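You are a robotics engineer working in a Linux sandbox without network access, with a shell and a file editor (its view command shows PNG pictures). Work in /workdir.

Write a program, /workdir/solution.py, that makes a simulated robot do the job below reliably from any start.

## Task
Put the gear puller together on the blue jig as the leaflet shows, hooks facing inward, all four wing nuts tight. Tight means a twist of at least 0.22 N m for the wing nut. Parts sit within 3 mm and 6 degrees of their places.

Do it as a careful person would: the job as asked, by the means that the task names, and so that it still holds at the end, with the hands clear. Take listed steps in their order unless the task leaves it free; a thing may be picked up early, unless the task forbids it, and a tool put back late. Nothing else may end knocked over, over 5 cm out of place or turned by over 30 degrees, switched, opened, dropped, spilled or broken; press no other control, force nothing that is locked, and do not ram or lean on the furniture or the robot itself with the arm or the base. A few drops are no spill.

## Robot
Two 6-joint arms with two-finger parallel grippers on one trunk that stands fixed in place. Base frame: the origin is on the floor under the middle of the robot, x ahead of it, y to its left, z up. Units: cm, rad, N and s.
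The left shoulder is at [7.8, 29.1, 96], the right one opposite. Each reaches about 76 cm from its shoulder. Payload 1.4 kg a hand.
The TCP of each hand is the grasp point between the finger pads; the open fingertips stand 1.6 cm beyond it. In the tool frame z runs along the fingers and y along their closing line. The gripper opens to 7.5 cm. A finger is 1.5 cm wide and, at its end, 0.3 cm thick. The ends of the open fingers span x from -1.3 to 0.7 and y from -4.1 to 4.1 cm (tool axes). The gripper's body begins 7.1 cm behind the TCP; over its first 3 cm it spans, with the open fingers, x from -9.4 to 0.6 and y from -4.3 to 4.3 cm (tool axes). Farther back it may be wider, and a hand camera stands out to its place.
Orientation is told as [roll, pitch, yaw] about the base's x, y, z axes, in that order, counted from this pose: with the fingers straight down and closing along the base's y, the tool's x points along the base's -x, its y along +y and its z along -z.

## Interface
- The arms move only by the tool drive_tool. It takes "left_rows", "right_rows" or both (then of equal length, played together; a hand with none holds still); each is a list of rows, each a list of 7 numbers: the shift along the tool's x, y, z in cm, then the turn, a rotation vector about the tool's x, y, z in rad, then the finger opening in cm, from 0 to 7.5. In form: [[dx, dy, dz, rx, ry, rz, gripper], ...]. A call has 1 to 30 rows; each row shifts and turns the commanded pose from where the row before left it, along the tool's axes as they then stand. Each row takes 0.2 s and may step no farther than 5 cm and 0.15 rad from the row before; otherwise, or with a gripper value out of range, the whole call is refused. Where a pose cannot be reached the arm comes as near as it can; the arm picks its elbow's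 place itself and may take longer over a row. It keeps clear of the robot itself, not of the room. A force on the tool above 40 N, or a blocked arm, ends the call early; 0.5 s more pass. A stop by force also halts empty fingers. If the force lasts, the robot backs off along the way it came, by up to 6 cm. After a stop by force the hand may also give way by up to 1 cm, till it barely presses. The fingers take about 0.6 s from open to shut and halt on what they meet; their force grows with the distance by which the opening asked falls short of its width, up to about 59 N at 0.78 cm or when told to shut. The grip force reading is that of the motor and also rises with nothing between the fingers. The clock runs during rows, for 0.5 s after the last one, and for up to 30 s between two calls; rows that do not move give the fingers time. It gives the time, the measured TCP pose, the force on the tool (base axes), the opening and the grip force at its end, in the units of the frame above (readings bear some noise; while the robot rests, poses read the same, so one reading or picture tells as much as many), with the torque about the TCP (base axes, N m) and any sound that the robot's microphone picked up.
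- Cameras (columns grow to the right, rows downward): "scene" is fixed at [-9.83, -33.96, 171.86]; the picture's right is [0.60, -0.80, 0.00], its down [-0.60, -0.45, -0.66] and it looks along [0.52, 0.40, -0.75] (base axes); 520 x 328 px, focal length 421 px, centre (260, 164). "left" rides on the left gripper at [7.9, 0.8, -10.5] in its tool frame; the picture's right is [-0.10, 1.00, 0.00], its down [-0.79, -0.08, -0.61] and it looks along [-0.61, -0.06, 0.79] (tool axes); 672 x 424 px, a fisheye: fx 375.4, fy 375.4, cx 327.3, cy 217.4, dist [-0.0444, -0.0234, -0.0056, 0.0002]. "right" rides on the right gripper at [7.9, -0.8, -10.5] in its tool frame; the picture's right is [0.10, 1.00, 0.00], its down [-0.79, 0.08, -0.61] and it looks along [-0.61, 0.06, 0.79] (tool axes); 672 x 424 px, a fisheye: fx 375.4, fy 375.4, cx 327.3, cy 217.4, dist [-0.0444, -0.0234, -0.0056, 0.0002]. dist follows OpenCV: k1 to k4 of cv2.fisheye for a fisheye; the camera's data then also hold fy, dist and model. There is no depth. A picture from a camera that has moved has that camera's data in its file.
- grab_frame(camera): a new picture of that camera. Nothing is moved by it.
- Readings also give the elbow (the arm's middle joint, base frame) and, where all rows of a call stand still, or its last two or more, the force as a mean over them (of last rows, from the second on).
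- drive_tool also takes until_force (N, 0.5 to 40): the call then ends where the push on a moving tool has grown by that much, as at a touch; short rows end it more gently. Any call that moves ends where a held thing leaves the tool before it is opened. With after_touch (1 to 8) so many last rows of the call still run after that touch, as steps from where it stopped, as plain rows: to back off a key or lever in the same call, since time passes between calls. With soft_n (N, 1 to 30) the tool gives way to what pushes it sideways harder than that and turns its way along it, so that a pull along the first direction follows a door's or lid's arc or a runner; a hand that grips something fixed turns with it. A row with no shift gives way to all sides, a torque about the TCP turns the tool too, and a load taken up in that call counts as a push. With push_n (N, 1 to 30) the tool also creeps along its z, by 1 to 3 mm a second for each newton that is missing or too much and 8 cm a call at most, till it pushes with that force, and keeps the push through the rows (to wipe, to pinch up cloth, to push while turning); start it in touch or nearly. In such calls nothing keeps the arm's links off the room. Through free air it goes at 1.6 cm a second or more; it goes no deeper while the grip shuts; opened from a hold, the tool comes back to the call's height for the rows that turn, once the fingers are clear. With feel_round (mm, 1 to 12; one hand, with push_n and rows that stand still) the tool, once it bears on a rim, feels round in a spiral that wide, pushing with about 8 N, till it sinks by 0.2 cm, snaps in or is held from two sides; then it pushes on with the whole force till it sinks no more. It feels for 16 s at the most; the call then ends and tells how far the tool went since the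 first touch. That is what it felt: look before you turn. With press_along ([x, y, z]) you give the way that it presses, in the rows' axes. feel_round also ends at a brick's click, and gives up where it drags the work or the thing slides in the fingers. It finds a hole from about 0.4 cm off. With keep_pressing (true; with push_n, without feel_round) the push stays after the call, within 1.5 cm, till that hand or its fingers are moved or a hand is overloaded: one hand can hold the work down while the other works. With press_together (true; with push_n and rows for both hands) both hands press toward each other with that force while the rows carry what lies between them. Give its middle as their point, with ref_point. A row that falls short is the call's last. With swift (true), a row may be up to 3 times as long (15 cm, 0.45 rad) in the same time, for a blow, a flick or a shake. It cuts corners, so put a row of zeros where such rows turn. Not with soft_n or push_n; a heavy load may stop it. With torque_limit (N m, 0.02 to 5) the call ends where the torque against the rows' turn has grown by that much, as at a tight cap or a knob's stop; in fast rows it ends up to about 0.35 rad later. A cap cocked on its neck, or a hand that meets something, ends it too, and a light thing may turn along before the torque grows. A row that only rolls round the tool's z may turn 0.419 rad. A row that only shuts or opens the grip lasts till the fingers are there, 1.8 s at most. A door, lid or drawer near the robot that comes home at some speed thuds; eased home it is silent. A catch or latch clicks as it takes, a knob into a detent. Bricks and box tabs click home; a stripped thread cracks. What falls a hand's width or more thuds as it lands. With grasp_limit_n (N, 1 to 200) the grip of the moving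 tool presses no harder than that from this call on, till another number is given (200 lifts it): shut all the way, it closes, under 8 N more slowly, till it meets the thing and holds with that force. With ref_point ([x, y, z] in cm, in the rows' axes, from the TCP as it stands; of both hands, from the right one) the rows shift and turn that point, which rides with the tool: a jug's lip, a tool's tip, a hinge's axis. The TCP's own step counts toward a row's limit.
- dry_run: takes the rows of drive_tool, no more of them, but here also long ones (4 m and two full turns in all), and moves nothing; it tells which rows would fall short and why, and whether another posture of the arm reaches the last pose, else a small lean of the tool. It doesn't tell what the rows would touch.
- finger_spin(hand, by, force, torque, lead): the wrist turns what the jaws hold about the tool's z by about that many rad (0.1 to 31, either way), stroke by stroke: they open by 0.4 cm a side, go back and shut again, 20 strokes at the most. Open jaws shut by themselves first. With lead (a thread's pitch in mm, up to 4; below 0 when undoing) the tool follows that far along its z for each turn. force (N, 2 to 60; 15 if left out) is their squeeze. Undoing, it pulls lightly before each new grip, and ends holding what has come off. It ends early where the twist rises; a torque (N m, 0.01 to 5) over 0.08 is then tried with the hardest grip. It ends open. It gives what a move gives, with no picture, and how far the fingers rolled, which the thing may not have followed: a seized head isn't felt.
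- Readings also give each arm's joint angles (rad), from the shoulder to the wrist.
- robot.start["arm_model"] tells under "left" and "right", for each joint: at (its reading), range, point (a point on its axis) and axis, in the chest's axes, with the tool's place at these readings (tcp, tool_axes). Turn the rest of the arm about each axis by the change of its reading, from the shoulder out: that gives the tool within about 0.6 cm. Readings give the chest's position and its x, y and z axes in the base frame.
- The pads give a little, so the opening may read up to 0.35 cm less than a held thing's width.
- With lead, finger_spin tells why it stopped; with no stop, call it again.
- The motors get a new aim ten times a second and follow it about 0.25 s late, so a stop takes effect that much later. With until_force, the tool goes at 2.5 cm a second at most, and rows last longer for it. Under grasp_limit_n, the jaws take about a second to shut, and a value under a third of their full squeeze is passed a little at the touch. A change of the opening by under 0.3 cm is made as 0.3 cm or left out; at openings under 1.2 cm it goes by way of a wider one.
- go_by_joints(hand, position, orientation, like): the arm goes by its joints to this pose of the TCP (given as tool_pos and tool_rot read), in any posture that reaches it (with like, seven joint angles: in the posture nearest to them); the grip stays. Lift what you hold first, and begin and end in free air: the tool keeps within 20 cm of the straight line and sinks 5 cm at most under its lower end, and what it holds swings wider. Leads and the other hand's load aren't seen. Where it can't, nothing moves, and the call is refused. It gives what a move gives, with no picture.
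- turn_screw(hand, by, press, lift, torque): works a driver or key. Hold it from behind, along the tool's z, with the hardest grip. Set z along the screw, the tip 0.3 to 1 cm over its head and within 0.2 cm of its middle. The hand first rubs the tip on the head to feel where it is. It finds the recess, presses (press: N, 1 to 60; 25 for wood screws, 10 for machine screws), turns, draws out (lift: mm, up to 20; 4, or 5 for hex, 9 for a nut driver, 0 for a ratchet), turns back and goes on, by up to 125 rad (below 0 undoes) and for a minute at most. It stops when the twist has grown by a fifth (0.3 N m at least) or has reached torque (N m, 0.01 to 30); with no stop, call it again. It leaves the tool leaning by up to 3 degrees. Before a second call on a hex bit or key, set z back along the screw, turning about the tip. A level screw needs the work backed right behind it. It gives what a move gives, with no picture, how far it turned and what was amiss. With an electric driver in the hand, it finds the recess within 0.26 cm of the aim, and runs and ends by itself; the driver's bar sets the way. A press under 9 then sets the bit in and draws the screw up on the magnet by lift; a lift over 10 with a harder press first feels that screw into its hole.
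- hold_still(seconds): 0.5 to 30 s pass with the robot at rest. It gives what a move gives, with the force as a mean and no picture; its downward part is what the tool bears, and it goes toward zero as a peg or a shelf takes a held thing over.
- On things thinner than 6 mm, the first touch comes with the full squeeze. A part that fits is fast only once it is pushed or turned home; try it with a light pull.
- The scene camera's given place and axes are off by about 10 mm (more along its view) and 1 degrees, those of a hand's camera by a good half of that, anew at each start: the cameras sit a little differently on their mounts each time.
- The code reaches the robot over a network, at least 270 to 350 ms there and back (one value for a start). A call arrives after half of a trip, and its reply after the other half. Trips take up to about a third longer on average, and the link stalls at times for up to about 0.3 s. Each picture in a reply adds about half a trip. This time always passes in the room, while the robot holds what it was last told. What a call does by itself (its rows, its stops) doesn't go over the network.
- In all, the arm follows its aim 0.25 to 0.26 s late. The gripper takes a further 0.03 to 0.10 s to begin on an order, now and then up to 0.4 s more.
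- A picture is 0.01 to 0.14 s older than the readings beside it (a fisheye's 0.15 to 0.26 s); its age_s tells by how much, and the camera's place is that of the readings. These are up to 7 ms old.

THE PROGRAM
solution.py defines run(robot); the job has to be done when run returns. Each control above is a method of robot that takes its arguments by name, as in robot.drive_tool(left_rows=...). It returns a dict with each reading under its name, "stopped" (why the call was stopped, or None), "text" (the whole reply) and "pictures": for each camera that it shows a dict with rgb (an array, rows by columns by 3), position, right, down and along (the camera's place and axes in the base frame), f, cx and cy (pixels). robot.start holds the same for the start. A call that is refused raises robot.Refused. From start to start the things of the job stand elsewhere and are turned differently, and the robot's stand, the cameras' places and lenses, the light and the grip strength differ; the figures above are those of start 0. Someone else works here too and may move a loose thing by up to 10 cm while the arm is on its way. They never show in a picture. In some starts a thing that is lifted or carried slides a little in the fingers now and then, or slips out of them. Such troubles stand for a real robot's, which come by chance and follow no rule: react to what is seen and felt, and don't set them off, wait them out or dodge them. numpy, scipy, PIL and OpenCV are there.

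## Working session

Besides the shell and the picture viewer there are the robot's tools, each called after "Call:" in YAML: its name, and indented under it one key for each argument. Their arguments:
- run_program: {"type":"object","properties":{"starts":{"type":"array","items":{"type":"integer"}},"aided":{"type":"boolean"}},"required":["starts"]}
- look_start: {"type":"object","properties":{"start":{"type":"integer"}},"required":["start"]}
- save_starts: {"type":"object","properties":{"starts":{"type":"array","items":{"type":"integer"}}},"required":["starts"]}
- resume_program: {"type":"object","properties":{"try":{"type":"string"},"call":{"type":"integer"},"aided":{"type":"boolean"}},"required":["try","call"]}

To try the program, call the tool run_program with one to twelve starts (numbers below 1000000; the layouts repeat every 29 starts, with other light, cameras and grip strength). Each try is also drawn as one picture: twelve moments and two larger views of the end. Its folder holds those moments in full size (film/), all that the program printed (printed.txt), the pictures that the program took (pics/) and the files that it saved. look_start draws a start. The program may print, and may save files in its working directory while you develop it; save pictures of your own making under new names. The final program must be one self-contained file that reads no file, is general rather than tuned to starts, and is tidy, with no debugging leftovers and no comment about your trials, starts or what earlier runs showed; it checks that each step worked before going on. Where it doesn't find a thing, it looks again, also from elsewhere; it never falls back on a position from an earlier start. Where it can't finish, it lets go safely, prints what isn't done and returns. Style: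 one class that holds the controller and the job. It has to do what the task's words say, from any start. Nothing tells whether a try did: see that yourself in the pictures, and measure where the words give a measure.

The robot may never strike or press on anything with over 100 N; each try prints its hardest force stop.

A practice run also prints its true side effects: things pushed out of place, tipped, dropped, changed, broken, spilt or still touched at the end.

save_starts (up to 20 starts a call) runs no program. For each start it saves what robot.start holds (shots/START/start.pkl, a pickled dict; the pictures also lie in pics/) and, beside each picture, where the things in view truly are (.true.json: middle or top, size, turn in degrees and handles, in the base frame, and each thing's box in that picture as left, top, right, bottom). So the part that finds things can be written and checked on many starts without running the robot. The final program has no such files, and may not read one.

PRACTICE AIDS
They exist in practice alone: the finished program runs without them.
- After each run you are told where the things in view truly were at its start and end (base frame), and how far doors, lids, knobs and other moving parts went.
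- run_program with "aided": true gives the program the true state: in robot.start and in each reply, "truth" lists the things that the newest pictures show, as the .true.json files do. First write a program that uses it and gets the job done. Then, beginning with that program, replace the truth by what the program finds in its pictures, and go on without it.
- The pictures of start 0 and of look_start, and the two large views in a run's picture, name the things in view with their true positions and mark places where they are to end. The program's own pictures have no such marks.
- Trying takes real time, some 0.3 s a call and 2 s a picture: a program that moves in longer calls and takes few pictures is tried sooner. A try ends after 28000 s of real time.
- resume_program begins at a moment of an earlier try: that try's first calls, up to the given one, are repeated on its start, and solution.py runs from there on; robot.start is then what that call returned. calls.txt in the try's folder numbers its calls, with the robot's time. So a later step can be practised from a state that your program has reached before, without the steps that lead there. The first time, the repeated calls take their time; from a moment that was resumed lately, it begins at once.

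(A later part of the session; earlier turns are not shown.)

```bash
cd /workdir; sed -n 305,400p src/a_geom.py; sed -n 1,55p src/b_shapes.py
```

```text
    middle = points.mean(0)
    sight = middle - view.pose[:3, 3]
    sideways = unit(np.cross(sight, view.pose[:3, 1]))
    ways = np.array([sideways, unit(np.cross(sight, sideways))]) * np.linalg.norm(sight) / view.lens.f
    flow = np.stack([pixels_of(view, points + way) - at for way in ways])
    steps = np.arange(-reach, reach + 0.1, 1.5)
    grid = np.stack(np.meshgrid(steps, steps, indexing='ij'), -1)
    strength = contrast(view, at + np.einsum('abk,knc->abnc', grid, flow), normals, np.zeros(1))[0][..., 0]
    score = strength @ span / span.sum()
    tops = np.argwhere(score == ndimage.maximum_filter(score, 5))
    tops = tops[np.argsort(-score[tuple(tops.T)])[:count]]
    return [frame(grid[a, b] @ ways) for a, b in tops]


def refit(views, shape, pose, pivot, spread, others, reach, turns):
    """The best fit of a lying shape that may be turned, and shifted by up to reach pixels of the first view."""
    fits = [Item(pose=pose, match=0.0)]
    for angle in turns:
        start = level(*pivot, angle) @ frame(-pivot) @ pose
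        for shift in slide(views[0], shape, start, reach, others, 2):
            place = ground(views[0], pixels_of(views[0], pivot + shift[:3, 3]), pivot[2])
            fits.append(settle(views, shape, frame(place - pivot) @ start, frame(place), spread, others, (4, 3, 3, 2.5, 2.5)))
    return max(fits, key=lambda fit: fit.match)


# ---------------------------------------------------------------- the table from above

CELL = 0.4
CELLS = np.stack(np.meshgrid(np.arange(10, 95, CELL), np.arange(-95, 105, CELL), indexing='ij'), -1)


def cell_of(points):
    """The index of the cells under points."""
    index = np.round((points[..., :2] - CELLS[0, 0]) / CELL).astype(int)
    return tuple(np.moveaxis(np.clip(index, 0, np.subtract(CELLS.shape[:2], 1)), -1, 0))


def disc(radius):
    return (np.hypot(*np.ogrid[-int(radius):int(radius) + 1, -int(radius):int(radius) + 1]) <= radius).astype(np.uint8)


def gather(views, verdicts, points, prior=1e-3):
    """The mean of the views' verdicts, which are pairs of pictures of a value and its weight, at points."""
    total, count = 0, prior
    for view, verdict in zip(views, verdicts):
        value, weight = np.moveaxis(sample(verdict, pixels_of(view, points)), -1, 0)
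        weight = weight / (1 + (np.linalg.norm(points - view.pose[:3, 3], axis=-1) / 45) ** 6)
        total, count = total + weight * value, count + weight
    return (total / count).astype(np.float32)


def floor_plan(views, height, test):
    """The mean verdict of a colour test on each cell of a level plane."""
    verdicts = (np.dstack([test(view.rgb), view.usable]).astype(np.float32) for view in views)
    return gather(views, verdicts, np.dstack([CELLS, np.broadcast_to(height, CELLS.shape[:2])]))


def inside(pose, size, places=CELLS):
    """Which places lie over or under a level rectangle."""
    return np.all(np.abs((places[..., :2] - pose[:2, 3]) @ pose[:2, :2]) < np.divide(size, 2), -1)


def best_patch(verdict, size, height):
    """The level pose of the rectangle whose verdict stands out most from that around it, and by how much."""
    options, cells = [], np.moveaxis(np.mgrid[-60:61, -60:61], 0, -1) * CELL
    for yaw in np.radians(range(-24, 25, 2)):
        core, wider = (inside(level(0, 0, 0, yaw), np.add(size, more), cells) for more in (0, 4))
        kernel = core / core.sum() - 0.5 * (wider & ~core) / (wider & ~core).sum()
        score = cv2.filter2D(verdict.astype(np.float32), -1, kernel, borderType=cv2.BORDER_CONSTANT)
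        top = np.unravel_index(score.argmax(), score.shape)
        options.append((level(*CELLS[top], height, yaw), score[top] - 0.02 * abs(yaw)))
    return max(options, key=lambda option: option[1])


def best_line(verdict):
    """A level pose on the line, running about along y, over which a verdict adds up to most."""
    options = []
    for yaw in np.radians(np.arange(-12, 12.1, 0.5)):
        sums = np.bincount(np.round(CELLS @ (np.cos(yaw), np.sin(yaw)) / CELL + 100).astype(int).ravel(), verdict.ravel())
        sums = ndimage.gaussian_filter1d(sums, 1)
        options.append((level(0, 0, 0, yaw) @ frame(X * (sums.argmax() - 100) * CELL), sums.max()))
    return max(options, key=lambda option: option[1])[0]


def tint(rgb):
    """About -0.4 on wood, 0 on steel, 0.7 on the jig's blue and below -1 on the yoke's red."""
    return np.log(rgb + 2) @ np.float32([-1.4, 1, 0.4])


def paleness(rgb):
    """Higher on the boards' light, yellow wood than on the table."""
    return np.log(rgb + 2) @ np.float32([-0.35, 1.1, -0.6])


def jig_colour(rgb):
    return np.interp(tint(rgb), (-0.2, -0.1, 0.3, 0.4), (-0.6, 0, 0, 1)) - 0.4 * (rgb.min(-1) > 170)


# ---------------------------------------------------------------- the things of the job

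TABLE, BOARD, PLATE = 74.0, 74.9, 75.0
PITCH = 0.15
PAST_WINGS = 5.4        # the opening at which the fingers pass round a nut's wings
NOTCH = np.pi / 12      # the step in which a nut's turns are planned
DETOUR = 3.0            # what it costs to put a part down on the way, in the units that plans are weighed in
JIG_SIZE, BOARD_SIZE = (21.17, 28.95), (31, 24)
POCKETS = [(7.8, 0.12), (4.0, 6.0), (-4.0, 6.0), (-7.8, 0.12)]
ALONG_Y = frame(axes=turn(-X * np.pi / 2))
UPRIGHT = frame(axes=turn(X * np.pi / 2))
STANDING = np.eye(3)
FLIP = frame(axes=turn(Y * np.pi))


def bulk(part):
    """A prism that only hides things."""
    part.edges = part.edges[:0]
    return part


def jig_shape():
    """The jig, from the middle of its plate's top: y runs from the hooks' end to the yoke's."""
    parts = [prism(rounded(*JIG_SIZE, 0.8), -0.9, 0, step=0.6)]
    for x, y in POCKETS:
        parts += [prism(ring(1.405, x, y), 0, 1.17, [hexagon(1.74, x, y)], step=0.25), bulk(prism(ring(1.2, x, y), 0, 0.55))]
    for side in (1, -1):
        parts.append(prism(rounded(3.98, 1.6, 0, 8 * side, -10), 0, 1.76, step=0.3))
        for k in (1, -1):
            parts.append(prism(ring(0.29, 8 * side + 1.4 * k, -10, 10), 1.76, 2.53))
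            parts.append(prism(ring(0.41, 9.39 * side, 13.3 * k, 12), 0, 0.1, foot=False))
    parts.append(bulk(prism(rounded(8.6, 1.6, 0, 0, -12.6), -0.1, 0)))
    return solid(*parts, *[prism(rounded(1.99, 1.19, 0, 0, y), 0, 1.65, step=0.3) for y in (10, -4)])


def board_shape(strips, height):
    return solid(prism(rounded(*BOARD_SIZE), -0.9, 0, step=0.6),
                 *[prism(rounded(length, width, 0, x, y), 0, height, step=0.3) for length, width, x, y in strips])


BOARDS = {'rack': board_shape([(0.88, 22, x, 0) for x in (7.2, 11.6, -6.2)], 0.78),
          'board': board_shape([(1.7, 1.7, 4, 4.5), (1.7, 1.7, 12.8, 4.4), (1.7, 1.7, 8.4, -5.5)], 1.3)}
SLOTS = [(kind, level(x, y, 0.78)) for kind, x in (('link', 9.4), ('washer', -6.2)) for y in (8.7, 2.9, -2.9, -8.7)]


def bolt_shape():
    return solid(prism(hexagon(1.69), 0, 0.6, step=0.15), prism(ring(0.5, corners=20), 0.6, 2.62, step=0.15),
                 prism(ring(0.5, corners=20), 2.62, 3.97, foot=False, step=0.15))


def nut_shape():
    wing = np.array([(0.95, 0.05), (2.12, 1.3), (2.15, 1.88), (1.9, 2.16), (1.52, 2.09), (0.77, 1.04)])
    return solid(prism(ring(0.94), 0, 1.0, [ring(0.53, corners=20)], step=0.15),
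```

```bash
cd /workdir; cat src/e_see.py src/e_sur.py
```

```text
    # ------------------------------------------------------------ finding the things

    def best_views(self, views, point, count):
        """The nearest views that show a point, from different sides."""
        chosen = []
        around = point + np.vstack([np.eye(3), -np.eye(3)]) * 1.2
        shown = [sample(view.usable, pixels_of(view, around), cv2.INTER_NEAREST).mean() for view in views]
        for k in np.argsort([np.linalg.norm(view.pose[:3, 3] - point) + 60 * (1 - part) for view, part in zip(views, shown)]):
            sight = unit(views[k].pose[:3, 3] - point)
            if shown[k] > 0.3 and len(chosen) < count and all(sight @ unit(view.pose[:3, 3] - point) < 0.99 for view in chosen):
                chosen.append(views[k])
        return chosen

    def chart(self, views):
        """Finds the table's top, the leaflet and the boards."""
        shade = floor_plan(views, TABLE, tint)
        shade = np.clip(shade - np.median(shade[inside(self.jig.pose, (40, 110))]), 0.03, 0.2)
        edge = best_line((np.roll(shade, 2, 0) - np.roll(shade, -2, 0)) * inside(self.jig.pose @ frame(-24 * X), (16, 110)))
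        foot = best_patch((np.roll(shade, -3, 0) - np.roll(shade, 3, 0)) * inside(self.jig.pose @ frame(22 * X), (19, 80)) * 6, (2.4, 42), TABLE)[0]
        self.leaflet = foot @ frame(axes=turn(0.3 * Y)) @ frame((4, 0, 13))
        self.boxes = self.stand + [(self.leaflet, np.array([4, 21.2, 15]))]
        self.top = ((CELLS - edge[:2, 3]) @ edge[:2, 0] > 0.5) & inside(self.jig.pose, (68, 119)) & ~inside(foot @ frame(10 * X), (21, 42.6))
        pale = floor_plan(views, BOARD, paleness)
        wood = self.top & ~inside(self.jig.pose, np.add(JIG_SIZE, 1))
        pale = np.clip((pale - np.median(pale[wood])) / 0.06, -0.5, 1.5) * wood
        found = []
        for _ in BOARDS:
            start = best_patch(pale, BOARD_SIZE, BOARD)[0]
            pale[inside(start, BOARD_SIZE)] = 0
            near = self.best_views(views, start[:3, 3], 5)
            fits = {kind: max((settle(near, shape, start @ spin, start, np.array([0.6, 0.6, 0.1, 0.003, 0.003, 0.03]), (), (9, 7, 5, 4, 3, 2.5))
                               for spin in spins(2)), key=lambda fit: fit.match) for kind, shape in BOARDS.items()}
            found.append(fits)
        found.sort(key=lambda fits: fits['board'].match - fits['rack'].match)
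        self.fixtures[1:] = [Item(kind=kind, shape=shape, pose=fits[kind].pose) for (kind, shape), fits in zip(BOARDS.items(), found)]
        self.note('boards', [[round(fit.match, 2) for fit in fits.values()] for fits in found])
        self.heights = np.full(CELLS.shape[:2], TABLE)
        for fixture in self.fixtures:
            size, height = (JIG_SIZE, PLATE) if fixture is self.jig else (BOARD_SIZE, BOARD)
            self.boxes.append((fixture.pose @ frame(-Z), np.r_[size, 2] / 2))
            self.heights[inside(fixture.pose, size)] = height
            points = carry(level(*fixture.pose[:2, 3], height, heading(fixture.pose)), fixture.shape.cloud)
            np.maximum.at(self.heights, cell_of(points), points[:, 2])

    def strangeness(self, view):
        """How surely each pixel shows something that lies on the table, and how much it counts."""
        shade = cv2.GaussianBlur(tint(view.rgb), (0, 0), 0.6)
        pixels = np.moveaxis(np.indices(shade.shape)[::-1], 0, -1)
        low = ground(view, pixels, TABLE)
        high = low + (view.pose[:3, 3] - low) * (PLATE - TABLE) / (view.pose[2, 3] - TABLE)
        plate = inside(self.jig.pose, np.add(JIG_SIZE, -0.5), high)
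        wood = self.top[cell_of(low)] & ~inside(self.jig.pose, np.add(JIG_SIZE, 0.6), high) & ~inside(self.jig.pose, np.add(JIG_SIZE, 0.6), low)
        weight = view.usable * (plate | wood)
        plain = wood & (view.usable > 0) & (shade < -0.15) & (shade > -0.75)
        filled = np.where(plain, shade, np.median(shade[plain]) if plain.any() else -0.35)
        usual = cv2.medianBlur(np.uint8(-250 * filled), 51) / -250
        value = np.maximum(np.where(plate, (0.42 - shade) / 0.2, (shade - usual - 0.05) / 0.1), (-0.8 - shade) / 0.2)
        verdict = np.dstack([np.clip(value, 0, 1), weight]).astype(np.float32)
        paint(verdict, view, carry(self.leaflet, list(product((-4.3, 0), (-21.2, -7, 7, 21.2), (-13, 0, 15)))), (0, 0), 2)
        for thing in [self.jig] + self.parts:
            self.explain(view, verdict, thing)
        return verdict

    def explain(self, view, verdict, thing):
        if thing.pose is not None:
            for part in thing.shape.prisms[thing is self.jig:]:
                paint(verdict, view, carry(thing.pose, part.corners), (0, 0), 2)

    def guesses(self, kind, seed, views, verdicts):
        """The poses in which a part, resting at a seed point, best fills what is strange there, and how far each may lean."""
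        shape, chance, count = KINDS[kind].shape, np.random.default_rng(0), 120
        size = np.ptp(shape.cloud, axis=0).max()
        step, corner = 0.15 + size / 60, np.r_[seed - 0.8 * size - 0.5, TABLE]
        grid = np.moveaxis(np.indices(np.ceil(np.array([1.6 * size + 1, 1.6 * size + 1, 6]) / step).astype(int)), 0, -1)
        volume = gather(views, verdicts, grid * step + corner, 0.15)
        points = thin(shape.cloud, 0.35 + size / 25)
        middle, floor, found = points.mean(0), ndimage.minimum_filter(self.heights, 2), []
        uneven = np.ptp(self.heights[np.linalg.norm(CELLS - seed, axis=-1) < 0.6 * size]) > 0.3
        for rest, sway in product(KINDS[kind].rests, [KINDS[kind].sway] if kind == 'yoke' else [0, KINDS[kind].sway][:1 + uneven]):
            states = np.c_[np.tile(seed, (12, 1)), np.arange(12) * np.pi / 6, np.zeros((12, 2))]
            noise = np.array([0, 0, 0.2, sway, sway * min(1, 6 / size)])
            for shrink in (1, 1, 0.6, 0.4, 0.25, 0.15):
                tried = (states[:, None] + chance.normal(size=(12, count, 5)) * noise * shrink * (np.arange(count) > 0)[:, None]).reshape(-1, 5)
                axes = Rotation.from_euler('ZYX', tried[:, 2:]).as_matrix() @ rest
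                world = (points - middle) @ axes.transpose(0, 2, 1)
                if not noise[0]:
                    tried[:, :2] -= world[np.arange(len(tried)), chance.integers(len(points), size=len(tried)), :2]
                    noise[:2] = 0.25 + size / 25
                world[..., :2] += tried[:, None, :2]
                rise = np.max(floor[cell_of(world)] - world[..., 2], 1)
                world[..., 2] += rise[:, None]
                fill = ndimage.map_coordinates(volume, np.moveaxis((world - corner) / step, -1, 0), order=1).mean(1)
                best = np.arange(12) * count + fill.reshape(12, count).argmax(1)
                states = tried[best]
            poses = []
            for k in best[np.argsort(-fill[best])]:
                pose = frame((*tried[k, :2], rise[k]), axes[k]) @ frame(-middle)
                if len(poses) < 2 and all(likeness(kind, pose, other) > 0.08 * size for other in poses):
                    poses.append(pose)
                    found.append((fill[k], pose, sway))
        least = max(0.75 * max(fill for fill, _, _ in found), 0.4 if size > 6 else 0.3)
        return [(pose, sway) for fill, pose, sway in found if fill > least]

    def silhouette(self, views, verdicts, shape, pose):
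        """The share of a shape's silhouettes that is strange, and that part's mean area less the rest's."""
        strange, whole, shown = 0, 1e-6, 1e-6
        for view, verdict in zip(views, verdicts):
            mask = np.zeros(view.usable.shape, np.uint8)
            for part in shape.prisms:
                paint(mask, view, carry(pose, part.corners), 1)
            value, weight = verdict[cv2.erode(mask, np.ones((2, 2), np.uint8)) > 0].T
            area = (np.linalg.norm(view.pose[:3, 3] - pose[:3, 3]) / view.lens.f) ** 2
            strange, whole, shown = strange + value @ weight * area, whole + weight.sum() * area, shown + weight.sum() / max(len(weight), 1)
        return strange / whole, (strange - 0.5 * (whole - strange)) / shown

    def identify(self, kinds, seed, views, verdicts):
        """The part that best accounts for something strange at a seed point."""
        def some(point, count):
            chosen = self.best_views(views, point, count)
            return chosen, [verdicts[views.index(view)] for view in chosen]

        def rate(kind, pose, sway, turns=None):
            shape, pivot, lean = KINDS[kind].shape, carry(pose, KINDS[kind].middle), 0.01 + 0.5 * sway
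            near, spread = some(pivot, 4), np.array([0.3, 0.3, 0.1 + lean, lean, lean, 0.3])
            if turns is None:
                fit = settle(near[0], shape, pose, frame(pivot), spread, others, (8, 6, 5, 4, 3, 2.5, 2.5) if shape.radius > 5 else (4, 3, 3, 2.5, 2.5))
            else:
                fit = refit(near[0], shape, pose, pivot, spread, others, 7.5, turns / shape.radius)
            share, area = self.silhouette(*near, shape, fit.pose)
            return Item(kind=kind, pose=fit.pose, sway=sway, merit=fit.match * min(share + 0.35, 1),
                        rank=fit.match ** 1.5 * max(area, 0.2) ** 0.5 * (0.85 if sway else 1))

        wide, others = some(np.r_[seed, self.heights[cell_of(seed)] + 1], 7), self.others(views[0], None)
        fits = []
        for kind in kinds if len(wide[0]) > 1 else ():
            rough = [rate(kind, pose, sway) for pose, sway in self.guesses(kind, seed, *wide)]
            best = max(rough, key=lambda fit: fit.rank, default=None)
            fits += [best, rate(kind, best.pose, best.sway, np.arange(-2, 3) * 0.4)] if best and best.merit > 0.15 else []
        self.note('identify', seed.round(1), ['%s%s t%d m%.2f r%.2f' % (fit.kind, '*' * (fit.sway > 0), np.degrees(np.arccos(fit.pose[2, 2])), fit.merit, fit.rank) for fit in fits])
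        return max(fits, key=lambda fit: fit.rank, default=None)

    def missing(self, kind):
        return KINDS[kind].count - sum(part.kind == kind for part in self.parts)

    def find_parts(self, views):
        """Finds the parts that are not yet known: on the rack, then anywhere, the big ones first."""
        def add(found):
            self.parts.append(Item(kind=found.kind, shape=KINDS[found.kind].shape, pose=found.pose, sway=found.sway, grip=None, seat=None,
                                   merit=found.merit, failures=0))
            for view, verdict in zip(views, verdicts):
                self.explain(view, verdict, self.parts[-1])

        verdicts = [self.strangeness(view) for view in views]
        for kind, slot in SLOTS:
            pose = self.fixtures[1].pose @ slot
            if self.missing(kind) and all(np.linalg.norm(part.pose[:3, 3] - pose[:3, 3]) > 1.5 for part in self.parts):
                fit = settle(self.best_views(views, pose[:3, 3], 4), KINDS[kind].shape, pose, pose, np.array([0.2, 0.2, 0.05, 0.01, 0.01, 0.03]),
                             self.others(views[0], None), (4, 3, 2.5))
                self.note('slot', kind, fit.match)
                if fit.match > 0.45:
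                    add(Item(kind=kind, pose=fit.pose, sway=0, merit=fit.match))
        for kinds, area in ((['yoke'], 6), (['jaw', 'link'], 9), (['bolt', 'nut', 'washer'], 0.6)):
            if not any(map(self.missing, kinds)):
                continue
            if kinds == ['yoke']:
                plan = floor_plan(views, TABLE + 2.5, lambda rgb: tint(rgb) < -0.9) * self.top
            else:
                plan = np.max([gather(views, verdicts, np.dstack([CELLS, self.heights + rise]), 0.15) for rise in (0.4, 1.2)], 0)
            plan = cv2.GaussianBlur(plan, (0, 0), area ** 0.5)
            peaks, fits = np.argwhere((plan == ndimage.maximum_filter(plan, 5)) & (plan > 0.25)), []
            for peak in peaks[np.argsort(-plan[tuple(peaks.T)])][:24]:
                seed = CELLS[tuple(peak)]
                if all(np.linalg.norm(carry(fit.pose, KINDS[fit.kind].shape.cloud)[:, :2] - seed, axis=1).min() > 0.9 for fit in fits):
                    fit = self.identify([kind for kind in kinds if self.missing(kind)], seed, views, verdicts)
                    fits += [fit] if fit and fit.merit > 0.3 else []
            for fit in sorted(fits, key=lambda fit: -fit.merit):
                middle = carry(fit.pose, KINDS[fit.kind].middle)
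                if self.missing(fit.kind) and all(np.linalg.norm((carry(part.pose, part.shape.cloud) - middle) * (1, 1, 0.3), axis=1).min() > 0.7 for part in self.parts):
                    add(fit)

    def sweep(self, shift):
        """Takes pictures of the whole table top, each arm on its side."""
        views = []
        for arm, rows in zip(self.arms[::-1], ((-50, -35, -20, -5), (0, 15, 30, 45))):
            spots = []
            for number, y in enumerate(rows):
                for x in (-17, 0, 16)[::1 if number % 2 else -1]:
                    way = (carry(self.jig.pose, (x + shift[0], y + shift[1], 0)) - arm.foot) * (1, 1, 0)
                    spot = arm.foot * (1, 1, 0) + unit(way) * np.clip(np.linalg.norm(way), 20, 56) + Z * PLATE
                    joints = next(self.viewpoints(arm, spot, (30, 35, 26), (shift[2],), (0.1, -0.1, 0.3, -0.3, 0.5)), None)
                    if joints is not None and all(np.linalg.norm(spot - other) > 8 for other in spots):
                        self.travel(arm, joints, 7.5)
                        views.append(self.look(arm))
                        spots.append(spot)
        return views

    def inspect(self, point, distances=(22, 26, 30, 35)):
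        """Takes pictures of a place from up to three sides."""
        arm = min(self.arms, key=lambda arm: np.linalg.norm(point - arm.foot) - 8 * (arm is self.active))
        views = []
        for yaws, tilts in (((0.8, 0.5), (0.3, 0.1, 0.5)), ((0,), (-0.3, -0.1, 0.1, 0.3, 0.5)), ((-0.8, -0.5), (0.3, 0.1, 0.5))):
            joints = next(self.viewpoints(arm, point, distances, yaws, tilts), None)
            if joints is not None:
                self.travel(arm, joints, 7.5)
                views.append(self.look(arm))
        return views

    def review(self, views):
        """Forgets the loose parts that these views don't confirm, and finds all that are missing in them."""
        for part in list(self.parts):
            middle = carry(part.pose, KINDS[part.kind].middle)
            near = self.best_views(views, middle, 3)
            if part.seat is None and len(near) > 1 and np.linalg.norm(near[0].pose[:3, 3] - middle) < 40:
                fit = settle(near, part.shape, part.pose, frame(middle), np.array([0.15, 0.15, 0.05, 0.01, 0.01, 0.05]), self.others(near[0], part))
                self.note('review', part.kind, fit.match)
                if fit.match < 0.42:
                    self.parts.remove(part)
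        self.find_parts(views)

    def search(self, views=()):
        """Sweeps the table, each time from other places, till all parts are known."""
        views = list(views)
        for shift in ((0, 0, 0), (7, -7, 0.4), (-5, 7, -0.4))[bool(views):]:
            if any(map(self.missing, KINDS)):
                views += self.sweep(shift)
                self.review(views)

    def get_ready(self):
        """Finds the jig, calibrates both arms on it, and finds everything else."""
        views = self.find_jig()
        self.boxes = self.stand + [(self.jig.pose @ frame((17, 0, -1), turn(Y * 0.25)) @ frame((2, 0, 14)), np.array([2, 29, 14]))]
        for arm in self.arms:
            self.learn_arm(arm)
        views += self.sweep((0, 0, 0))
        self.sharpen(views)
        self.chart(views)
        self.find_parts(views)
        doubtful = [part for part in self.parts if part.merit < 0.5]
        for part in doubtful:
            views += self.inspect(carry(part.pose, KINDS[part.kind].middle))
        self.parts = [part for part in self.parts if part not in doubtful]
        self.find_parts(views)
        self.search(views)

    def seek(self, part, places):
        """Looks for a part that isn't where it was thought to be: round the likely places first, then everywhere."""
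        if part in self.parts:
            self.parts.remove(part)
        known, views = list(self.parts), []
        for place, distances in product(places, ((22, 26, 30, 35), (36, 32, 28))):
            if self.missing(part.kind):
                views += self.inspect(place, distances)
                self.review(views)
        self.search()
        for other in self.parts:
            if other.kind == part.kind and other not in known:
                other.failures = part.failures
```

```bash
cd /workdir; cat src/f_plan.py src/g_job.py
```

```text
    # ------------------------------------------------------------ planning

    def strain(self, arm, tools):
        """What it costs an arm to stand with its tool at poses; infinite where it can't."""
        joints = postures(arm, tools, 0.1)
        tilt = np.arcsin(np.clip(-tools[..., 2, 0], -1, 1))
        cost = (4 * (tilt - 0.1) ** 2 + 0.1 * joints[..., 5] ** 2 + 3 * np.maximum(STRAIGHT + 0.6 - joints[..., 2], 0)
                + 5 * np.maximum(joints[..., 0] - 1, 0))
        return np.where(np.isnan(cost) | (tools[..., 2, 2] > -0.55), np.inf, cost)

    def crowding(self, tools, widths, openings, cloud):
        """What the want of room costs the hand at poses, while its fingers move between widths and openings."""
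        _, first, back = np.unique(np.c_[tools.reshape(-1, 16), widths].round(3) + 0, axis=0, return_index=True, return_inverse=True)
        tools, widths, openings = tools[first], widths[first], openings[first]
        points = hand_points(tools, openings)
        surfaces = self.box_gap(points, HAND[:, 3])
        cost = np.where(surfaces < 0, np.inf, 2 * np.maximum(1.2 - self.box_gap(points[:, HAND[:, 3] > 0], HAND[HAND[:, 3] > 0, 3]), 0))
        cloud = cloud[cloud[:, 2] > points[surfaces >= 0, :, 2].min(initial=100) - 0.5]
        apart = cKDTree(thin(tools[:, :3, 3], 1.5)).query(cloud)[0]
        cloud = np.vstack([np.zeros(3), cloud[apart < 4.5], thin(cloud[(apart >= 4.5) & (apart < 17)], 0.6)])
        for k in np.array_split(np.flatnonzero(surfaces >= 0), len(tools) // 50 + 1):
            room = hand_gap((cloud - tools[k, None, :3, 3]) @ tools[k, :3, :3], widths[k, None], openings[k, None]).min(1, initial=1)
            cost[k] += np.where(room < 0.02, np.inf, 6 * np.maximum(0.45 - room, 0))
        return cost[back.ravel()]

    def hold_costs(self, part, poses, lift, spare):
        """For each pose of a part, each arm and each grip: what it costs to hold it there and straight above, and to open by spare."""
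        grips = grips_of(part.kind)
        tools = np.array(poses)[:, None] @ grips.tools
        costs = np.stack([np.maximum(self.strain(arm, tools), self.strain(arm, frame(Z * lift) @ tools)) for arm in self.arms], 1)
        which, k = np.nonzero(np.isfinite(costs).any(1))
        if len(k):
            costs[which, :, k] += self.crowding(tools[which, k], grips.widths[k], (grips.widths + spare)[k], self.surroundings([part]))[:, None]
        return costs

    def turning(self, nut, seat, rise):
        """A nut's poses on its bolt, clockwise in steps; for each, each arm and each grip, the cost and how many steps are free."""
        poses = [self.jig.pose @ seat.pose @ level(0, 0, rise, -NOTCH * k) for k in range(round(2 * np.pi / NOTCH))]
        widths = grips_of('nut').widths
        costs = self.hold_costs(nut, poses, 1.5, PAST_WINGS - widths) + np.where(widths < 1, np.inf, 0)
        ahead = np.array([np.roll(costs, -k, 0) for k in range(13)])
        free = np.cumprod(np.isfinite(ahead), 0)
        return poses, np.where(free[0], np.where(free, ahead, 0).sum(0) / np.maximum(free.sum(0), 1), np.inf), free.sum(0) - 1

    def seat_goals(self, part, seat):
        """The poses in which a part may be let go on its seat, and their costs for each arm and grip."""
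        if part.kind == 'nut':
            poses, costs, free = self.turning(part, seat, seat.drop)
            goals = [Item(pose=frame(-Z * seat.drop) @ pose, seat=seat, short=seat.drop) for pose in poses]
            return goals, np.where(free < 3, np.inf, costs + 0.6 * np.maximum(10 - free, 0))
        shorts = (0.3, 0.5, 0.7) if part.kind == 'washer' else (0, 0.25)
        goals = [Item(pose=self.jig.pose @ seat.pose @ alike, seat=seat, short=short) for short in shorts for alike in KINDS[part.kind].alike]
        costs = self.hold_costs(part, [frame(Z * goal.short) @ goal.pose for goal in goals], seat.drop + 0.6, 0.7)
        return goals, costs + np.array([2 * (goal.short - shorts[0]) for goal in goals])[:, None, None]

    def rests(self, part, axes):
        """Free, level places on the table and boards for a part turned so, and what their tightness costs."""
        free = self.top & (ndimage.maximum_filter(self.heights, 3) == ndimage.minimum_filter(self.heights, 3))
        free &= ~inside(self.jig.pose, np.add(JIG_SIZE, 1))
        free[cell_of(self.surroundings([part] + self.fixtures))] = False
        room = ndimage.distance_transform_edt(free) * CELL
        points = (thin(part.shape.cloud, 0.7) - KINDS[part.kind].middle) @ axes.T
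        places = CELLS[::6, ::6][room[::6, ::6] > 1.5]
        room = room[cell_of(places[:, None] + points[:, :2])].min(1)
        places, room = places[room > 1.1], room[room > 1.1]
        poses = np.tile(frame(axes=axes) @ frame(np.negative(KINDS[part.kind].middle)), (len(places), 1, 1))
        poses[:, :2, 3] += places
        poses[:, 2, 3] = self.heights[cell_of(places)] - (part.shape.cloud @ axes[2]).min()
        return poses, 0.6 * np.maximum(4 - room, 0)

    def rest_goals(self, part, leans, before, after=None):
        """The best free places for a part, given the costs of each arm and grip on the way there and on from there."""
        grips, ranked = grips_of(part.kind), []
        period = 2 * np.pi / max(len([alike for alike in KINDS[part.kind].alike if alike[2, 2] > 0]), 1)
        for lean, price in leans:
            k = np.flatnonzero(over_ground(part.kind, lean) & np.isfinite(before if after is None else np.minimum(before, after)).any(0))
            for yaw in np.arange(0, period if abs(lean[2, 2]) > 0.999 else 2 * np.pi, np.pi / 6) if len(k) else ():
                poses, tight = self.rests(part, turn(Z * yaw) @ lean)
                for pose, cost in zip(poses, tight + price):
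                    ranked.append((cost, pose, k))
        chance = np.random.default_rng(0)
        ranked = [ranked[k] for k in chance.permutation(len(ranked))[:700]]
        for number, (cost, pose, k) in enumerate(ranked):
            strain = np.array([self.strain(arm, pose @ grips.tools[k]) for arm in self.arms])
            onward = 0 if after is None else min((0.5 * strain + after[:, k]).min(), 40)
            ranked[number] = (cost + (before[:, k] + 0.5 * strain).min() + onward, cost, pose)
        ranked = sorted((entry for entry in ranked if np.isfinite(entry[0])), key=lambda entry: entry[0])[:6]
        goals = [Item(pose=pose, seat=None) for _, _, pose in ranked]
        if not goals:
            return [], np.full((0, *before.shape), np.inf)
        costs = 0.5 * self.hold_costs(part, [goal.pose for goal in goals], 2, 1.0)
        onward = 0 if after is None else np.minimum((costs + after).min((1, 2)), 40)
        return goals, costs + (onward + np.array([cost for _, cost, _ in ranked]))[:, None, None]

    def best_move(self, part, before, goals, costs):
        total, grips = before + costs, grips_of(part.kind)
        if not np.isfinite(total).any():
            return Item(cost=np.inf)
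        goal, arm, k = np.unravel_index(total.argmin(), total.shape)
        return Item(part=part, arm=self.arms[arm], tool=grips.tools[k], width=grips.widths[k], cost=total.min(), **vars(goals[goal]))

    def plan(self, part, goals, costs, direct=True):
        """The next move of a part on its way to one of the goals: there, or to a place where it is gripped anew."""
        kind, grips = KINDS[part.kind], grips_of(part.kind)
        own = grips.costs + part.failures * np.random.default_rng(part.failures).uniform(0, 1, len(grips.costs))
        before = own + 0.5 * self.hold_costs(part, [part.pose], 2, 1.2)[0]
        moves = [self.best_move(part, before, goals, costs) if direct else Item(cost=np.inf)]
        if moves[0].cost > DETOUR + 3 and np.isfinite(before).any():
            rest = max(kind.rests, key=lambda rest: rest[2] @ part.pose[2, :3])
            after = own + costs.min(0)
            if kind.topple and rest is not STANDING:
                leans = [(turn(unit(rotvec(rest)) * kind.topple * share), 4 * share) for share in (0.3, 0.65, 1)]
                moves.append(self.best_move(part, before, *self.rest_goals(part, leans, before)))
                lying = np.where(over_ground(part.kind, rest), own, np.full((2, 1), np.inf))
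                after = lying + self.rest_goals(part, leans, lying)[1].min(0, initial=np.inf)
            if len(moves) < 2 or np.isinf(moves[1].cost):
                moves.append(self.best_move(part, before, *self.rest_goals(part, [(rest, 0)], before, after)))
            moves[-1].cost += DETOUR
        return min(moves, key=lambda move: move.cost)

    def in_the_way(self, seats, margin):
        """The loose parts that lie over or near seats."""
        tree = cKDTree(np.vstack([carry(self.jig.pose @ seat.pose, KINDS[seat.kind].shape.cloud)[:, :2] for seat in seats]))
        return [part for part in self.parts if part.seat is None and tree.query(carry(part.pose, part.shape.cloud)[:, :2])[0].min() < margin]

    def suits(self, part, seat):
        """Whether a part is free to go on a seat: a jaw has to lie on the right side for it."""
        return part.seat is None and part.kind == seat.kind and (part.kind != 'jaw' or part.pose[2, 2] * seat.pose[2, 2] > 0)

    def aside(self, part):
        seat = next(seat for seat in self.seats + [None] if seat is None or seat.part is None and self.suits(part, seat))
        if seat is None:
            raise Failed('a jaw lies on its wrong side')
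        return self.plan(part, *self.seat_goals(part, seat), direct=False)

    def next_move(self, seat):
        """The next move toward filling a seat: what lies in the way is cleared first."""
        blocking = self.in_the_way([seat], 1.0)
        for part in sorted(self.in_the_way([other for other in self.seats if other.part is None], 1.6), key=lambda part: -KINDS[part.kind].mass):
            if (part.kind != seat.kind or part in blocking[1:]) and np.isfinite((move := self.aside(part)).cost):
                return move
        parts = [part for part in blocking if self.suits(part, seat)] or [part for part in self.parts if self.suits(part, seat)]
        if not parts:
            raise Failed(f'no {seat.kind} is at hand')
        goals, costs = self.seat_goals(parts[0], seat)
        moves = []
        for part in sorted(parts, key=lambda part: np.linalg.norm(part.pose[:3, 3] - goals[0].pose[:3, 3]) + 30 * (part.pose[2, 2] < 0.5)):
            if not moves or min(move.cost for move in moves) > 3:
                moves.append(self.plan(part, goals, costs))
        best = min(moves, key=lambda move: move.cost)
        if np.isfinite(best.cost) and np.isfinite(costs).any():
            return best
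        places = np.array([part.pose[:3, 3] for part in parts] + [goals[0].pose[:3, 3]])
        for other in self.parts:
            if other.seat is None and other not in parts and cKDTree(places).query(carry(other.pose, other.shape.cloud))[0].min() < 6:
                if np.isfinite((move := self.aside(other)).cost):
                    return move
        raise Failed(f'no way was found to bring a {seat.kind} to its place')

    # ------------------------------------------------------------ taking

    def relocate(self, view, part):
        """Fits a lying part to a close view, starting from where it is thought to be."""
        lean = 0.01 + 0.2 * part.sway
        turns = {'washer': (0,), 'bolt': (0, -0.35, 0.35)}.get(part.kind, np.arange(-1, 2) * 0.5 / part.shape.radius)
        fit = refit([view], part.shape, part.pose, carry(part.pose, KINDS[part.kind].middle), np.array([0.3, 0.3, 0.05 + lean, lean, lean, 0.15]),
                    self.others(view, part), 36, turns)
        self.note('refit', part.kind, fit.match, gap(part.pose, fit.pose))
        if fit.match < 0.45:
            raise Failed(f'a {part.kind} is not where it was')
        part.pose = fit.pose

    def held_fit(self, view, part):
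        """Finds how a part sits in the fingers."""
        whole, pads = Item(**{**vars(view), 'usable': view.whole}), view.tool @ frame(Z)
        spread, swing = np.array([0.15, 0.05, 0.15, 0.03, 0.08, 0.06]), 0.5 / part.shape.radius
        fit = settle([whole], part.shape, view.tool @ part.grip, pads, spread, view.fingers)
        if fit.match < 0.6 or part.kind == 'bolt':
            spins_about = [level(0, 0, 0, angle) for angle in ((0, -0.35, 0.35) if part.kind == 'bolt' else (0,))]
            for angle, spin in product((0, -swing, swing), spins_about):
                start = pads @ frame(axes=turn(Y * angle)) @ frame(-Z) @ part.grip @ spin
                for shift in slide(whole, part.shape, start, 24, view.fingers):
                    shift = frame(shift[:3, 3] - view.tool[:3, 1] * (view.tool[:3, 1] @ shift[:3, 3]))
                    other = settle([whole], part.shape, shift @ start, shift @ pads, spread, view.fingers, (4, 3, 3, 2.5, 2.5))
                    fit = other if other.match > fit.match + 0.03 else fit
        self.note('held', part.kind, fit.match, gap(part.grip, inverse(view.tool) @ fit.pose), self.opening(view.arm))
        if fit.match < 0.4:
            raise Failed(f'a {part.kind} sits wrongly in the fingers')
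        part.grip = inverse(view.tool) @ fit.pose

    def shut(self, arm, part, width, force):
        """Shuts the fingers on a part and checks its width."""
        self.set_grip(arm, 0, force)
        part.grip, part.width, arm.held = inverse(self.tool(arm)) @ part.pose, self.opening(arm), part
        self.note('shut', width, part.width, self.now[arm.name + '_finger_force'])
        if not -0.42 < part.width - width < 0.25:
            arm.held = None
            self.set_grip(arm, max(width, part.width) + 1)
            raise Failed(f'a {part.kind} was missed')

    def take(self, move):
        """Looks at a part from close by and picks it up.  Returns False if it lies otherwise than the move was planned for."""
        part, arm = move.part, move.arm
        planned = part.pose @ move.tool
        roomy = hand_gap(carry(inverse(planned), self.surroundings([part])), move.width, move.width + 1.8).min() > 0.3
        hovers = (solve(arm, frame(Z * rise) @ planned @ frame(-Z * back), 0.02) for rise, back in ((1, 4.5), (3, 2), (3, 0)))
        self.travel(arm, next((joints for joints in hovers if joints is not None), None), move.width + (1.8 if roomy else 1.2))
        self.relocate(self.look(arm), part)
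        pose = part.pose @ move.tool
        if np.any(np.abs(gap(planned, pose)) > np.repeat([0.6, 0.12], 3)):
            return False
        self.line(arm, pose @ frame(-2.5 * Z))
        self.reach(arm, pose @ frame(-2.5 * Z), within=(0.15, 0.15, 0.4, 0.03, 0.03, 0.03), tries=2)
        self.line(arm, pose)
        self.note('reach', self.reach(arm, pose, within=(0.12, 0.12, 0.12, 0.03, 0.03, 0.03)), gap(pose, self.tool(arm)))
        if self.box_gap(hand_points(pose, move.width), HAND[:, 3]) < 0.15:
            self.bear_down(arm, pose[:3, 3], 2)
        self.shut(arm, part, move.width, 12 if part.kind == 'washer' else 200)
        part.grip = inverse(move.tool @ nudge(gap(pose, self.tool(arm)) * (1, 0, 1, 0, 1, 0)))
        self.line(arm, frame(1.5 * Z) @ self.tool(arm), frame(4 * Z) @ self.tool(arm), pace=0.8)
        self.held_fit(self.look(arm), part)
        return True
```

```bash
cd /workdir; cat src/h_place.py src/i_nut.py src/j_main.py src/z_run.py
```

```text
    # ------------------------------------------------------------ placing

    def miss(self, arm, goal):
        """How far the held part is from a pose: shift and turn in the base's axes."""
        pose = self.tool(arm) @ arm.held.grip
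        return np.r_[pose[:3, 3] - goal[:3, 3], rotvec(pose[:3, :3] @ goal[:3, :3].T)]

    def bearing(self, arm, joints, point, push):
        """The aim at which a point on the tool bears down with a force, but for friction."""
        return self.slack(arm, joints) - jacobian(arm, joints, point)[2] * push / 100 / STIFFNESS

    def bear_down(self, arm, point, push):
        stance = self.stance(arm)
        self.drive(arm, [self.bearing(arm, stance, point, push) + np.eye(6)[1] * self.friction(arm, stance)] * 2)

    def tap(self, arm, pose, push=3.0, lift=0.25):
        """Lifts the held part a little, aims it with the wrist and lowers it onto a pose with the shoulder."""
        stance, shoulder, used = self.stance(arm), np.eye(6)[1], [1, 3, 4, 5]
        slope = jacobian(arm, stance, pose[:3, 3])
        step = np.zeros(6)
        step[used] = np.linalg.solve(slope[[0, 1, 2, 5]][:, used], -self.miss(arm, pose)[[0, 1, 2, 5]])
        friction, rest = self.friction(arm, stance), self.slack(arm, stance + step)
        pull = friction * np.clip(step / 0.002, -1, 1) * (0, 0, 0, 1, 1, 1)
        raised = rest + shoulder * (lift / slope[2, 1] - friction[1])
        down = self.bearing(arm, stance + step, pose[:3, 3], push) + shoulder * friction[1]
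        self.drive(arm, [raised - step * (1 - shoulder)] * 2 + [raised + pull] * 2
                   + [(rest + shoulder * friction[1] + down + pull) / 2, down, down])

    def shake(self, arm, count, width=0.02):
        """Offsets of the aim that circle the wrist just beyond its friction, and end in the middle."""
        angles = np.arange(count) * np.pi / 3
        ways = np.c_[np.zeros((count, 3)), np.cos(angles), np.sin(angles), np.sin(0.75 * angles)]
        return np.vstack([ways * (arm.friction + width), np.zeros(6)])

    def sink(self, arm, depth, push=4.0, width=0.015):
        """Slides the held part straight down, shaking it so that it doesn't jam."""
        tool, stance = self.tool(arm), self.stance(arm)
        count = int(np.clip(depth / 0.25, 6, 18))
        stops = [solve(arm, frame(-Z * depth * min((k + 1) / (count - 2), 1)) @ tool, 0.0) for k in range(count + 1)]
        if any(stop is None for stop in stops):
            raise Failed('a pose is out of reach')
        point = (tool @ arm.held.grip)[:3, 3]
        pull = self.friction(arm, stance) * np.sign(stops[-1] - stance) * (0, 1, 1, 0, 0, 0)
        self.drive(arm, [self.bearing(arm, stop, point, push) + pull for stop in stops] + self.shake(arm, count, width))

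    def as_seen(self, view, pose):
        """A pose on the jig, as this view of the jig has it."""
        fit = self.jig_fit(view, 0.2)
        self.note('jig', fit and fit.match, fit and (fit.pose @ inverse(self.jig.pose) @ pose - pose)[:3, 3])
        return fit.pose @ inverse(self.jig.pose) @ pose if fit else pose

    def line_up(self, arm, home, drop):
        """Brings the held part just over where it first touches, going by a view of it and the jig together; gives its goal."""
        part = arm.held
        self.line(arm, frame(Z * (drop + 0.8)) @ home @ inverse(part.grip))
        view = self.look(arm)
        self.held_fit(view, part)
        goal = self.as_seen(view, home)
        self.reach(arm, frame(Z * (drop + 0.35)) @ goal @ inverse(part.grip), part.grip[:3, 3], (0.15, 0.15, 0.2, 0.015, 0.015, 0.02), 3)
        self.note('aimed', self.miss(arm, goal))
        return goal

    def insert(self, move):
        """Finds the hole by tapping, and slides the held part home."""
        arm, drop, chance, goal = move.arm, move.seat.drop, np.random.default_rng(move.part.failures), None
        for attempt in range(20):
            if attempt % 4 == 0 or goal is None:
                goal = self.line_up(arm, move.pose, drop)
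            self.tap(arm, frame(np.r_[chance.normal(0, min(0.015 * attempt, 0.12), 2), drop]) @ goal)
            self.note('tap', self.miss(arm, goal))
            if self.miss(arm, goal)[2] > drop - 0.35:
                self.drive(arm, arm.aim + self.shake(arm, 9))
                self.note('shaken', self.miss(arm, goal))
            if self.miss(arm, goal)[2] < drop - 0.35:
                for _ in range(4):
                    self.sink(arm, max(self.miss(arm, goal)[2] - move.short, 0))
                    self.note('sunk', self.miss(arm, goal))
                    if self.miss(arm, goal)[2] < move.short + 0.2:
                        return
                goal = None
        raise Failed(f'a {move.part.kind} would not go into its place')

    def release(self, arm, opening, lift=3.0):
        part, arm.held = arm.held, None
        part.pose = self.tool(arm) @ part.grip
        self.set_grip(arm, opening)
        self.line(arm, frame(Z * lift) @ self.tool(arm), learn=False)

    def confirm(self, view, part, home):
        """Checks in a view that a part has come to rest on its seat."""
        goal, others = self.as_seen(view, home), self.others(view, part)
        starts = [frame(Z * rise) @ goal for rise in (0, 0.25, 0.5)]
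        fits = [settle([view], part.shape, start, start, np.array([0.03, 0.03, 0.15, 0.02, 0.02, 0.02]), others, (4, 3, 3, 2.5)) for start in starts]
        fit = max(fits, key=lambda fit: fit.match - 0.15 * abs(fit.pose[2, 3] - goal[2, 3]))
        self.note('confirm', part.kind, fit.match, gap(goal, fit.pose))
        if fit.match < 0.35 or likeness(part.kind, fit.pose, goal) > 0.35:
            raise Failed(f'a {part.kind} is not on its seat')
        part.pose = home

    def mount(self, move):
        """Puts the held part on its seat."""
        arm, part = move.arm, move.part
        self.travel(arm, solve(arm, frame(Z * (move.seat.drop + 3)) @ move.pose @ inverse(part.grip), 0.02))
        if part.kind == 'nut':
            self.start_nut(move)
        else:
            self.insert(move)
            self.release(arm, part.width + 0.85)
            self.confirm(self.look(arm), part, move.pose)
        part.seat, move.seat.part = move.seat, part

    def set_down(self, arm, pose):
        """Lays the held part down, and lets go once it bears on the ground."""
        part = arm.held
        tool = pose @ inverse(part.grip)
        tool = frame(Z * max(0.05 - self.box_gap(hand_points(tool, part.width + 1), HAND[:, 3]), 0)) @ tool
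        self.travel(arm, solve(arm, frame(3 * Z) @ tool, 0.02))
        self.line(arm, frame(0.2 * Z) @ tool, pace=1.0)
        self.bear_down(arm, pose[:3, 3], 2)
        self.release(arm, part.width + 1.2, 4)

    def put_aside(self, arm):
        """Lays the held part down on the nearest free place that the arm reaches with it."""
        part, options = arm.held, []
        here, cloud = self.tool(arm) @ part.grip, self.surroundings()
        for yaw in np.arange(-3, 4) * 0.4:
            poses, tight = self.rests(part, turn(Z * yaw) @ here[:3, :3])
            costs = tight + self.strain(arm, poses @ inverse(part.grip)) + 0.1 * np.linalg.norm(poses[:, :3, 3] - here[:3, 3], axis=1)
            options += [(cost, pose) for cost, pose in zip(costs, poses) if np.isfinite(cost)]
        for _, pose in sorted(options, key=lambda option: option[0])[:200]:
            if self.clearance(frame(0.6 * Z) @ pose @ inverse(part.grip), cloud, part.width, part.width + 1.2) > 0.25:
                return self.set_down(arm, pose)
        raise Failed('no free place was found')

    # ------------------------------------------------------------ screwing

    def twist(self, arm, angle, push=2.0, step=0.14, **options):
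        """Turns the held nut clockwise about the upright through its middle, bearing down on it."""
        tool, stance = self.tool(arm), self.stance(arm)
        middle, count = (tool @ arm.held.grip)[:3, 3], int(abs(angle) / step) + 1
        stops = [solve(arm, level(*middle - Z * PITCH * part / (2 * np.pi), -part) @ frame(-middle) @ tool, 0.01)
                 for part in angle * np.arange(1, count + 1) / count]
        stops = list(takewhile(lambda stop: stop is not None, stops))
        if not stops:
            return True
        ways = np.clip(np.diff(stops, axis=0, prepend=[stance]) / 0.003, -1, 1)
        ways[:, 1] = np.maximum(ways[:, 1], 0) + 0.3 * np.minimum(ways[:, 1], 0)
        aims = [self.bearing(arm, stop, middle, push) + self.friction(arm, stop) * way for stop, way in zip(stops, ways)]
        return self.drive(arm, aims + aims[-1:], **options)

    def wobble(self, arm):
        """How far the held nut follows a light push to either side."""
        rest, places = self.slack(arm, self.stance(arm)), []
        for side in (1, -1):
            self.drive(arm, [rest + np.eye(6)[4] * side * (arm.friction + 0.03)] * 2)
            places.append((self.tool(arm) @ arm.held.grip)[:3, 3])
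        return np.linalg.norm(places[1] - places[0])

    def start_nut(self, move):
        """Sets the held nut on its bolt and turns it till the thread has taken."""
        arm, nut, drop = move.arm, move.part, move.seat.drop
        for attempt in range(6):
            goal = self.line_up(arm, move.pose, drop)
            for _ in range(4):
                self.tap(arm, frame(Z * drop) @ goal)
                self.note('tap', self.miss(arm, goal))
                if np.linalg.norm(self.miss(arm, goal)[:2]) < 0.1:
                    break
            self.twist(arm, np.pi, 4)
            self.note('twisted', self.miss(arm, goal))
            wobble = self.wobble(arm)
            self.note('wobble', wobble)
            if wobble < 0.5:
                return self.release(arm, PAST_WINGS, 0.8)
            self.line(arm, frame(Z) @ self.tool(arm))
            self.travel(arm, solve(arm, frame(Z * (drop + 2)) @ move.pose @ inverse(nut.grip), 0.02))
        raise Failed('a nut would not take to its thread')

    def find_nut(self, view, nut):
        """Fits a nut on its bolt to a view: it can only be turned and stand higher or lower.  Gives how high it stands."""
        home, others, fits = self.as_seen(view, self.jig.pose @ nut.seat.pose), self.others(view, nut), []
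        yaw, rise = heading(nut.pose) - heading(home), np.clip(nut.pose[2, 3] - home[2, 3], 0, nut.seat.drop)
        for starts in ([(yaw, rise), (yaw + 0.2, rise), (yaw - 0.2, rise)], product(np.arange(12) * NOTCH, (0.1, 0.45, 0.8))):
            for start in (home @ level(0, 0, rise, yaw) for yaw, rise in starts):
                fits.append(settle([view], nut.shape, start, start, np.array([0.04, 0.04, 0.2, 0.01, 0.01, 0.15]), others))
            fit = max(fits, key=lambda fit: fit.match)
            if fit.match > 0.55:
                break
        self.note('nut', fit.match, gap(home, fit.pose), 'off', gap(nut.pose, fit.pose))
        if fit.match < 0.35:
            raise Failed('a nut is not on its bolt')
        nut.pose = fit.pose
        return fit.pose[2, 3] - home[2, 3]

    def swing(self, arm, nut, goal):
        """Takes the open fingers round a nut and down to a grip on it."""
        middle, tool = nut.pose[:3, 3], self.tool(arm)
        if self.active is not arm or np.linalg.norm(tool[:3, 3] - goal[:3, 3]) > 3:
            self.travel(arm, solve(arm, frame(3 * Z) @ goal, 0.02), PAST_WINGS)
            tool = self.tool(arm)
        angle = wrap(np.arctan2(*goal[1::-1, 1]) - np.arctan2(*tool[1::-1, 1]) - (self.stance(arm)[5] - postures(arm, goal, -1)[5]))
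        angle += self.stance(arm)[5] - postures(arm, goal, -1)[5]
        count = int(abs(angle) / 0.27) + 1
        self.line(arm, *[level(*middle + 0.7 * Z, -angle * k / count) @ frame(-middle) @ goal for k in range(count)[::-1]], goal)
        self.note('swung', self.reach(arm, goal, within=(0.2, 0.2, 0.15, 0.03, 0.03, 0.05), tries=3), gap(goal, self.tool(arm)))

    def torque(self, arm):
        """The clockwise twist of the wrist's last joint, beyond its friction."""
        return ((arm.aim - self.joints(arm))[5] - FRICTION[5]) * STIFFNESS[5]

    def tighten(self, nut):
        """Runs a nut down its bolt, stroke by stroke, and pulls it tight."""
        grips = grips_of('nut')
        poses, costs, free = self.turning(nut, nut.seat, 0.05)
        worth = free - 0.8 * (costs + grips.costs)
        side = np.argmax(worth.max(2).mean(0) + [arm is self.active for arm in self.arms])
        arm, free, worth, onward = self.arms[side], free[:, side], worth[:, side], worth[:, side].max(1)
        for stroke in range(60):
            rise = self.find_nut(self.look(self.active), nut)
            notch = np.argmin([abs(wrap(heading(pose) - heading(nut.pose))) for pose in poses])
            options = [(worth[notch, k] - free[notch, k] + steps + onward[(notch + steps) % len(poses)], k, steps)
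                       for k in np.flatnonzero(np.isfinite(worth[notch])) for steps in range(1, free[notch, k] + 1)]
            if not options:
                raise Failed('no grip on a nut was found')
            _, k, steps = max(options)
            self.note('stroke', stroke, arm.name, steps, grips.widths[k], grips.costs[k], np.degrees(np.arcsin(-(nut.pose @ grips.tools[k])[2, 0])))
            self.swing(arm, nut, level(*nut.pose[:3, 3], heading(nut.pose)) @ grips.tools[k])
            self.shut(arm, nut, grips.widths[k], 35)
            freely = self.twist(arm, steps * NOTCH, step=0.14 if rise > 0.3 else 0.09, torque_limit=0.3)
            self.note('twisted', freely, self.torque(arm), self.now[arm.name + '_moment'], self.miss(arm, nut.pose))
            tight = False
            for _ in range(0 if freely and self.torque(arm) < 0.25 else 4):
                self.twist(arm, 0.09, step=0.03)
                self.note('proof', self.torque(arm), self.now[arm.name + '_moment'], self.miss(arm, nut.pose))
                if tight := self.torque(arm) > 0.42:
                    break
            self.release(arm, PAST_WINGS, 0.8)
            if tight and self.find_nut(self.look(arm), nut) < 0.3:
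                nut.seat.tight = True
                return self.line(arm, frame(3 * Z) @ self.tool(arm))
        raise Failed('a nut did not get tight')

    # ------------------------------------------------------------ the job

    def free_hand(self):
        """Empties the working hand safely and lifts it clear; gives the places where its load may be now."""
        arm, places = self.active, []
        if arm is not None:
            part, tool = arm.held, self.tool(arm)
            places = [tool[:3, 3] * (1, 1, 0) + PLATE * Z]
            if part is not None and part.seat is None and self.opening(arm) > 0.1:
                part.width = self.opening(arm)
                self.line(arm, frame(Z * max(PLATE + 8 - tool[2, 3], 1)) @ tool, pace=0.8)
                self.put_aside(arm)
                return [part.pose[:3, 3]]
            arm.held = None
            self.set_grip(arm, max(self.opening(arm) + 0.8, 1.5))
            self.line(arm, frame(Z * max(PLATE + 9 - tool[2, 3], 0.5)) @ tool)
        return places

    def advance(self, seat):
        """Makes the next move toward filling a seat; after a mishap, looks for the part."""
        move = self.next_move(seat)
        part = move.part
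        self.note('=== move', seat.kind, part.kind, move.arm.name, bool(move.seat), move.cost, part.pose[:3, 3].round(1).tolist(),
                  np.degrees(np.arcsin(-(part.pose @ move.tool)[2, 0])), move.width, self.now['time_s'])
        try:
            if not self.take(move):
                return
            if move.seat:
                return self.mount(move)
            self.set_down(move.arm, move.pose)
            places = [move.pose[:3, 3]]
        except Failed as trouble:
            self.note('!! trouble', trouble)
            part.failures += 1
            places = self.free_hand() + [part.pose[:3, 3]]
        self.seek(part, places)

    def fill(self, seat):
        for _ in range(30):
            if seat.part is None:
                self.advance(seat)
            elif seat.kind == 'nut' and not seat.tight:
                try:
                    self.tighten(seat.part)
                except Failed as trouble:
                    self.note('!! trouble', trouble)
                    self.free_hand()
            else:
                return
        raise Failed(f'a {seat.kind} could not be put in its place')

    def work(self):
        try:
            self.get_ready()
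            for seat in self.seats:
                self.fill(seat)
        except Failed as trouble:
            print(f'Not finished: {trouble}.')
        self.park(self.active)


def run(robot):
    Assembler(robot).work()
```

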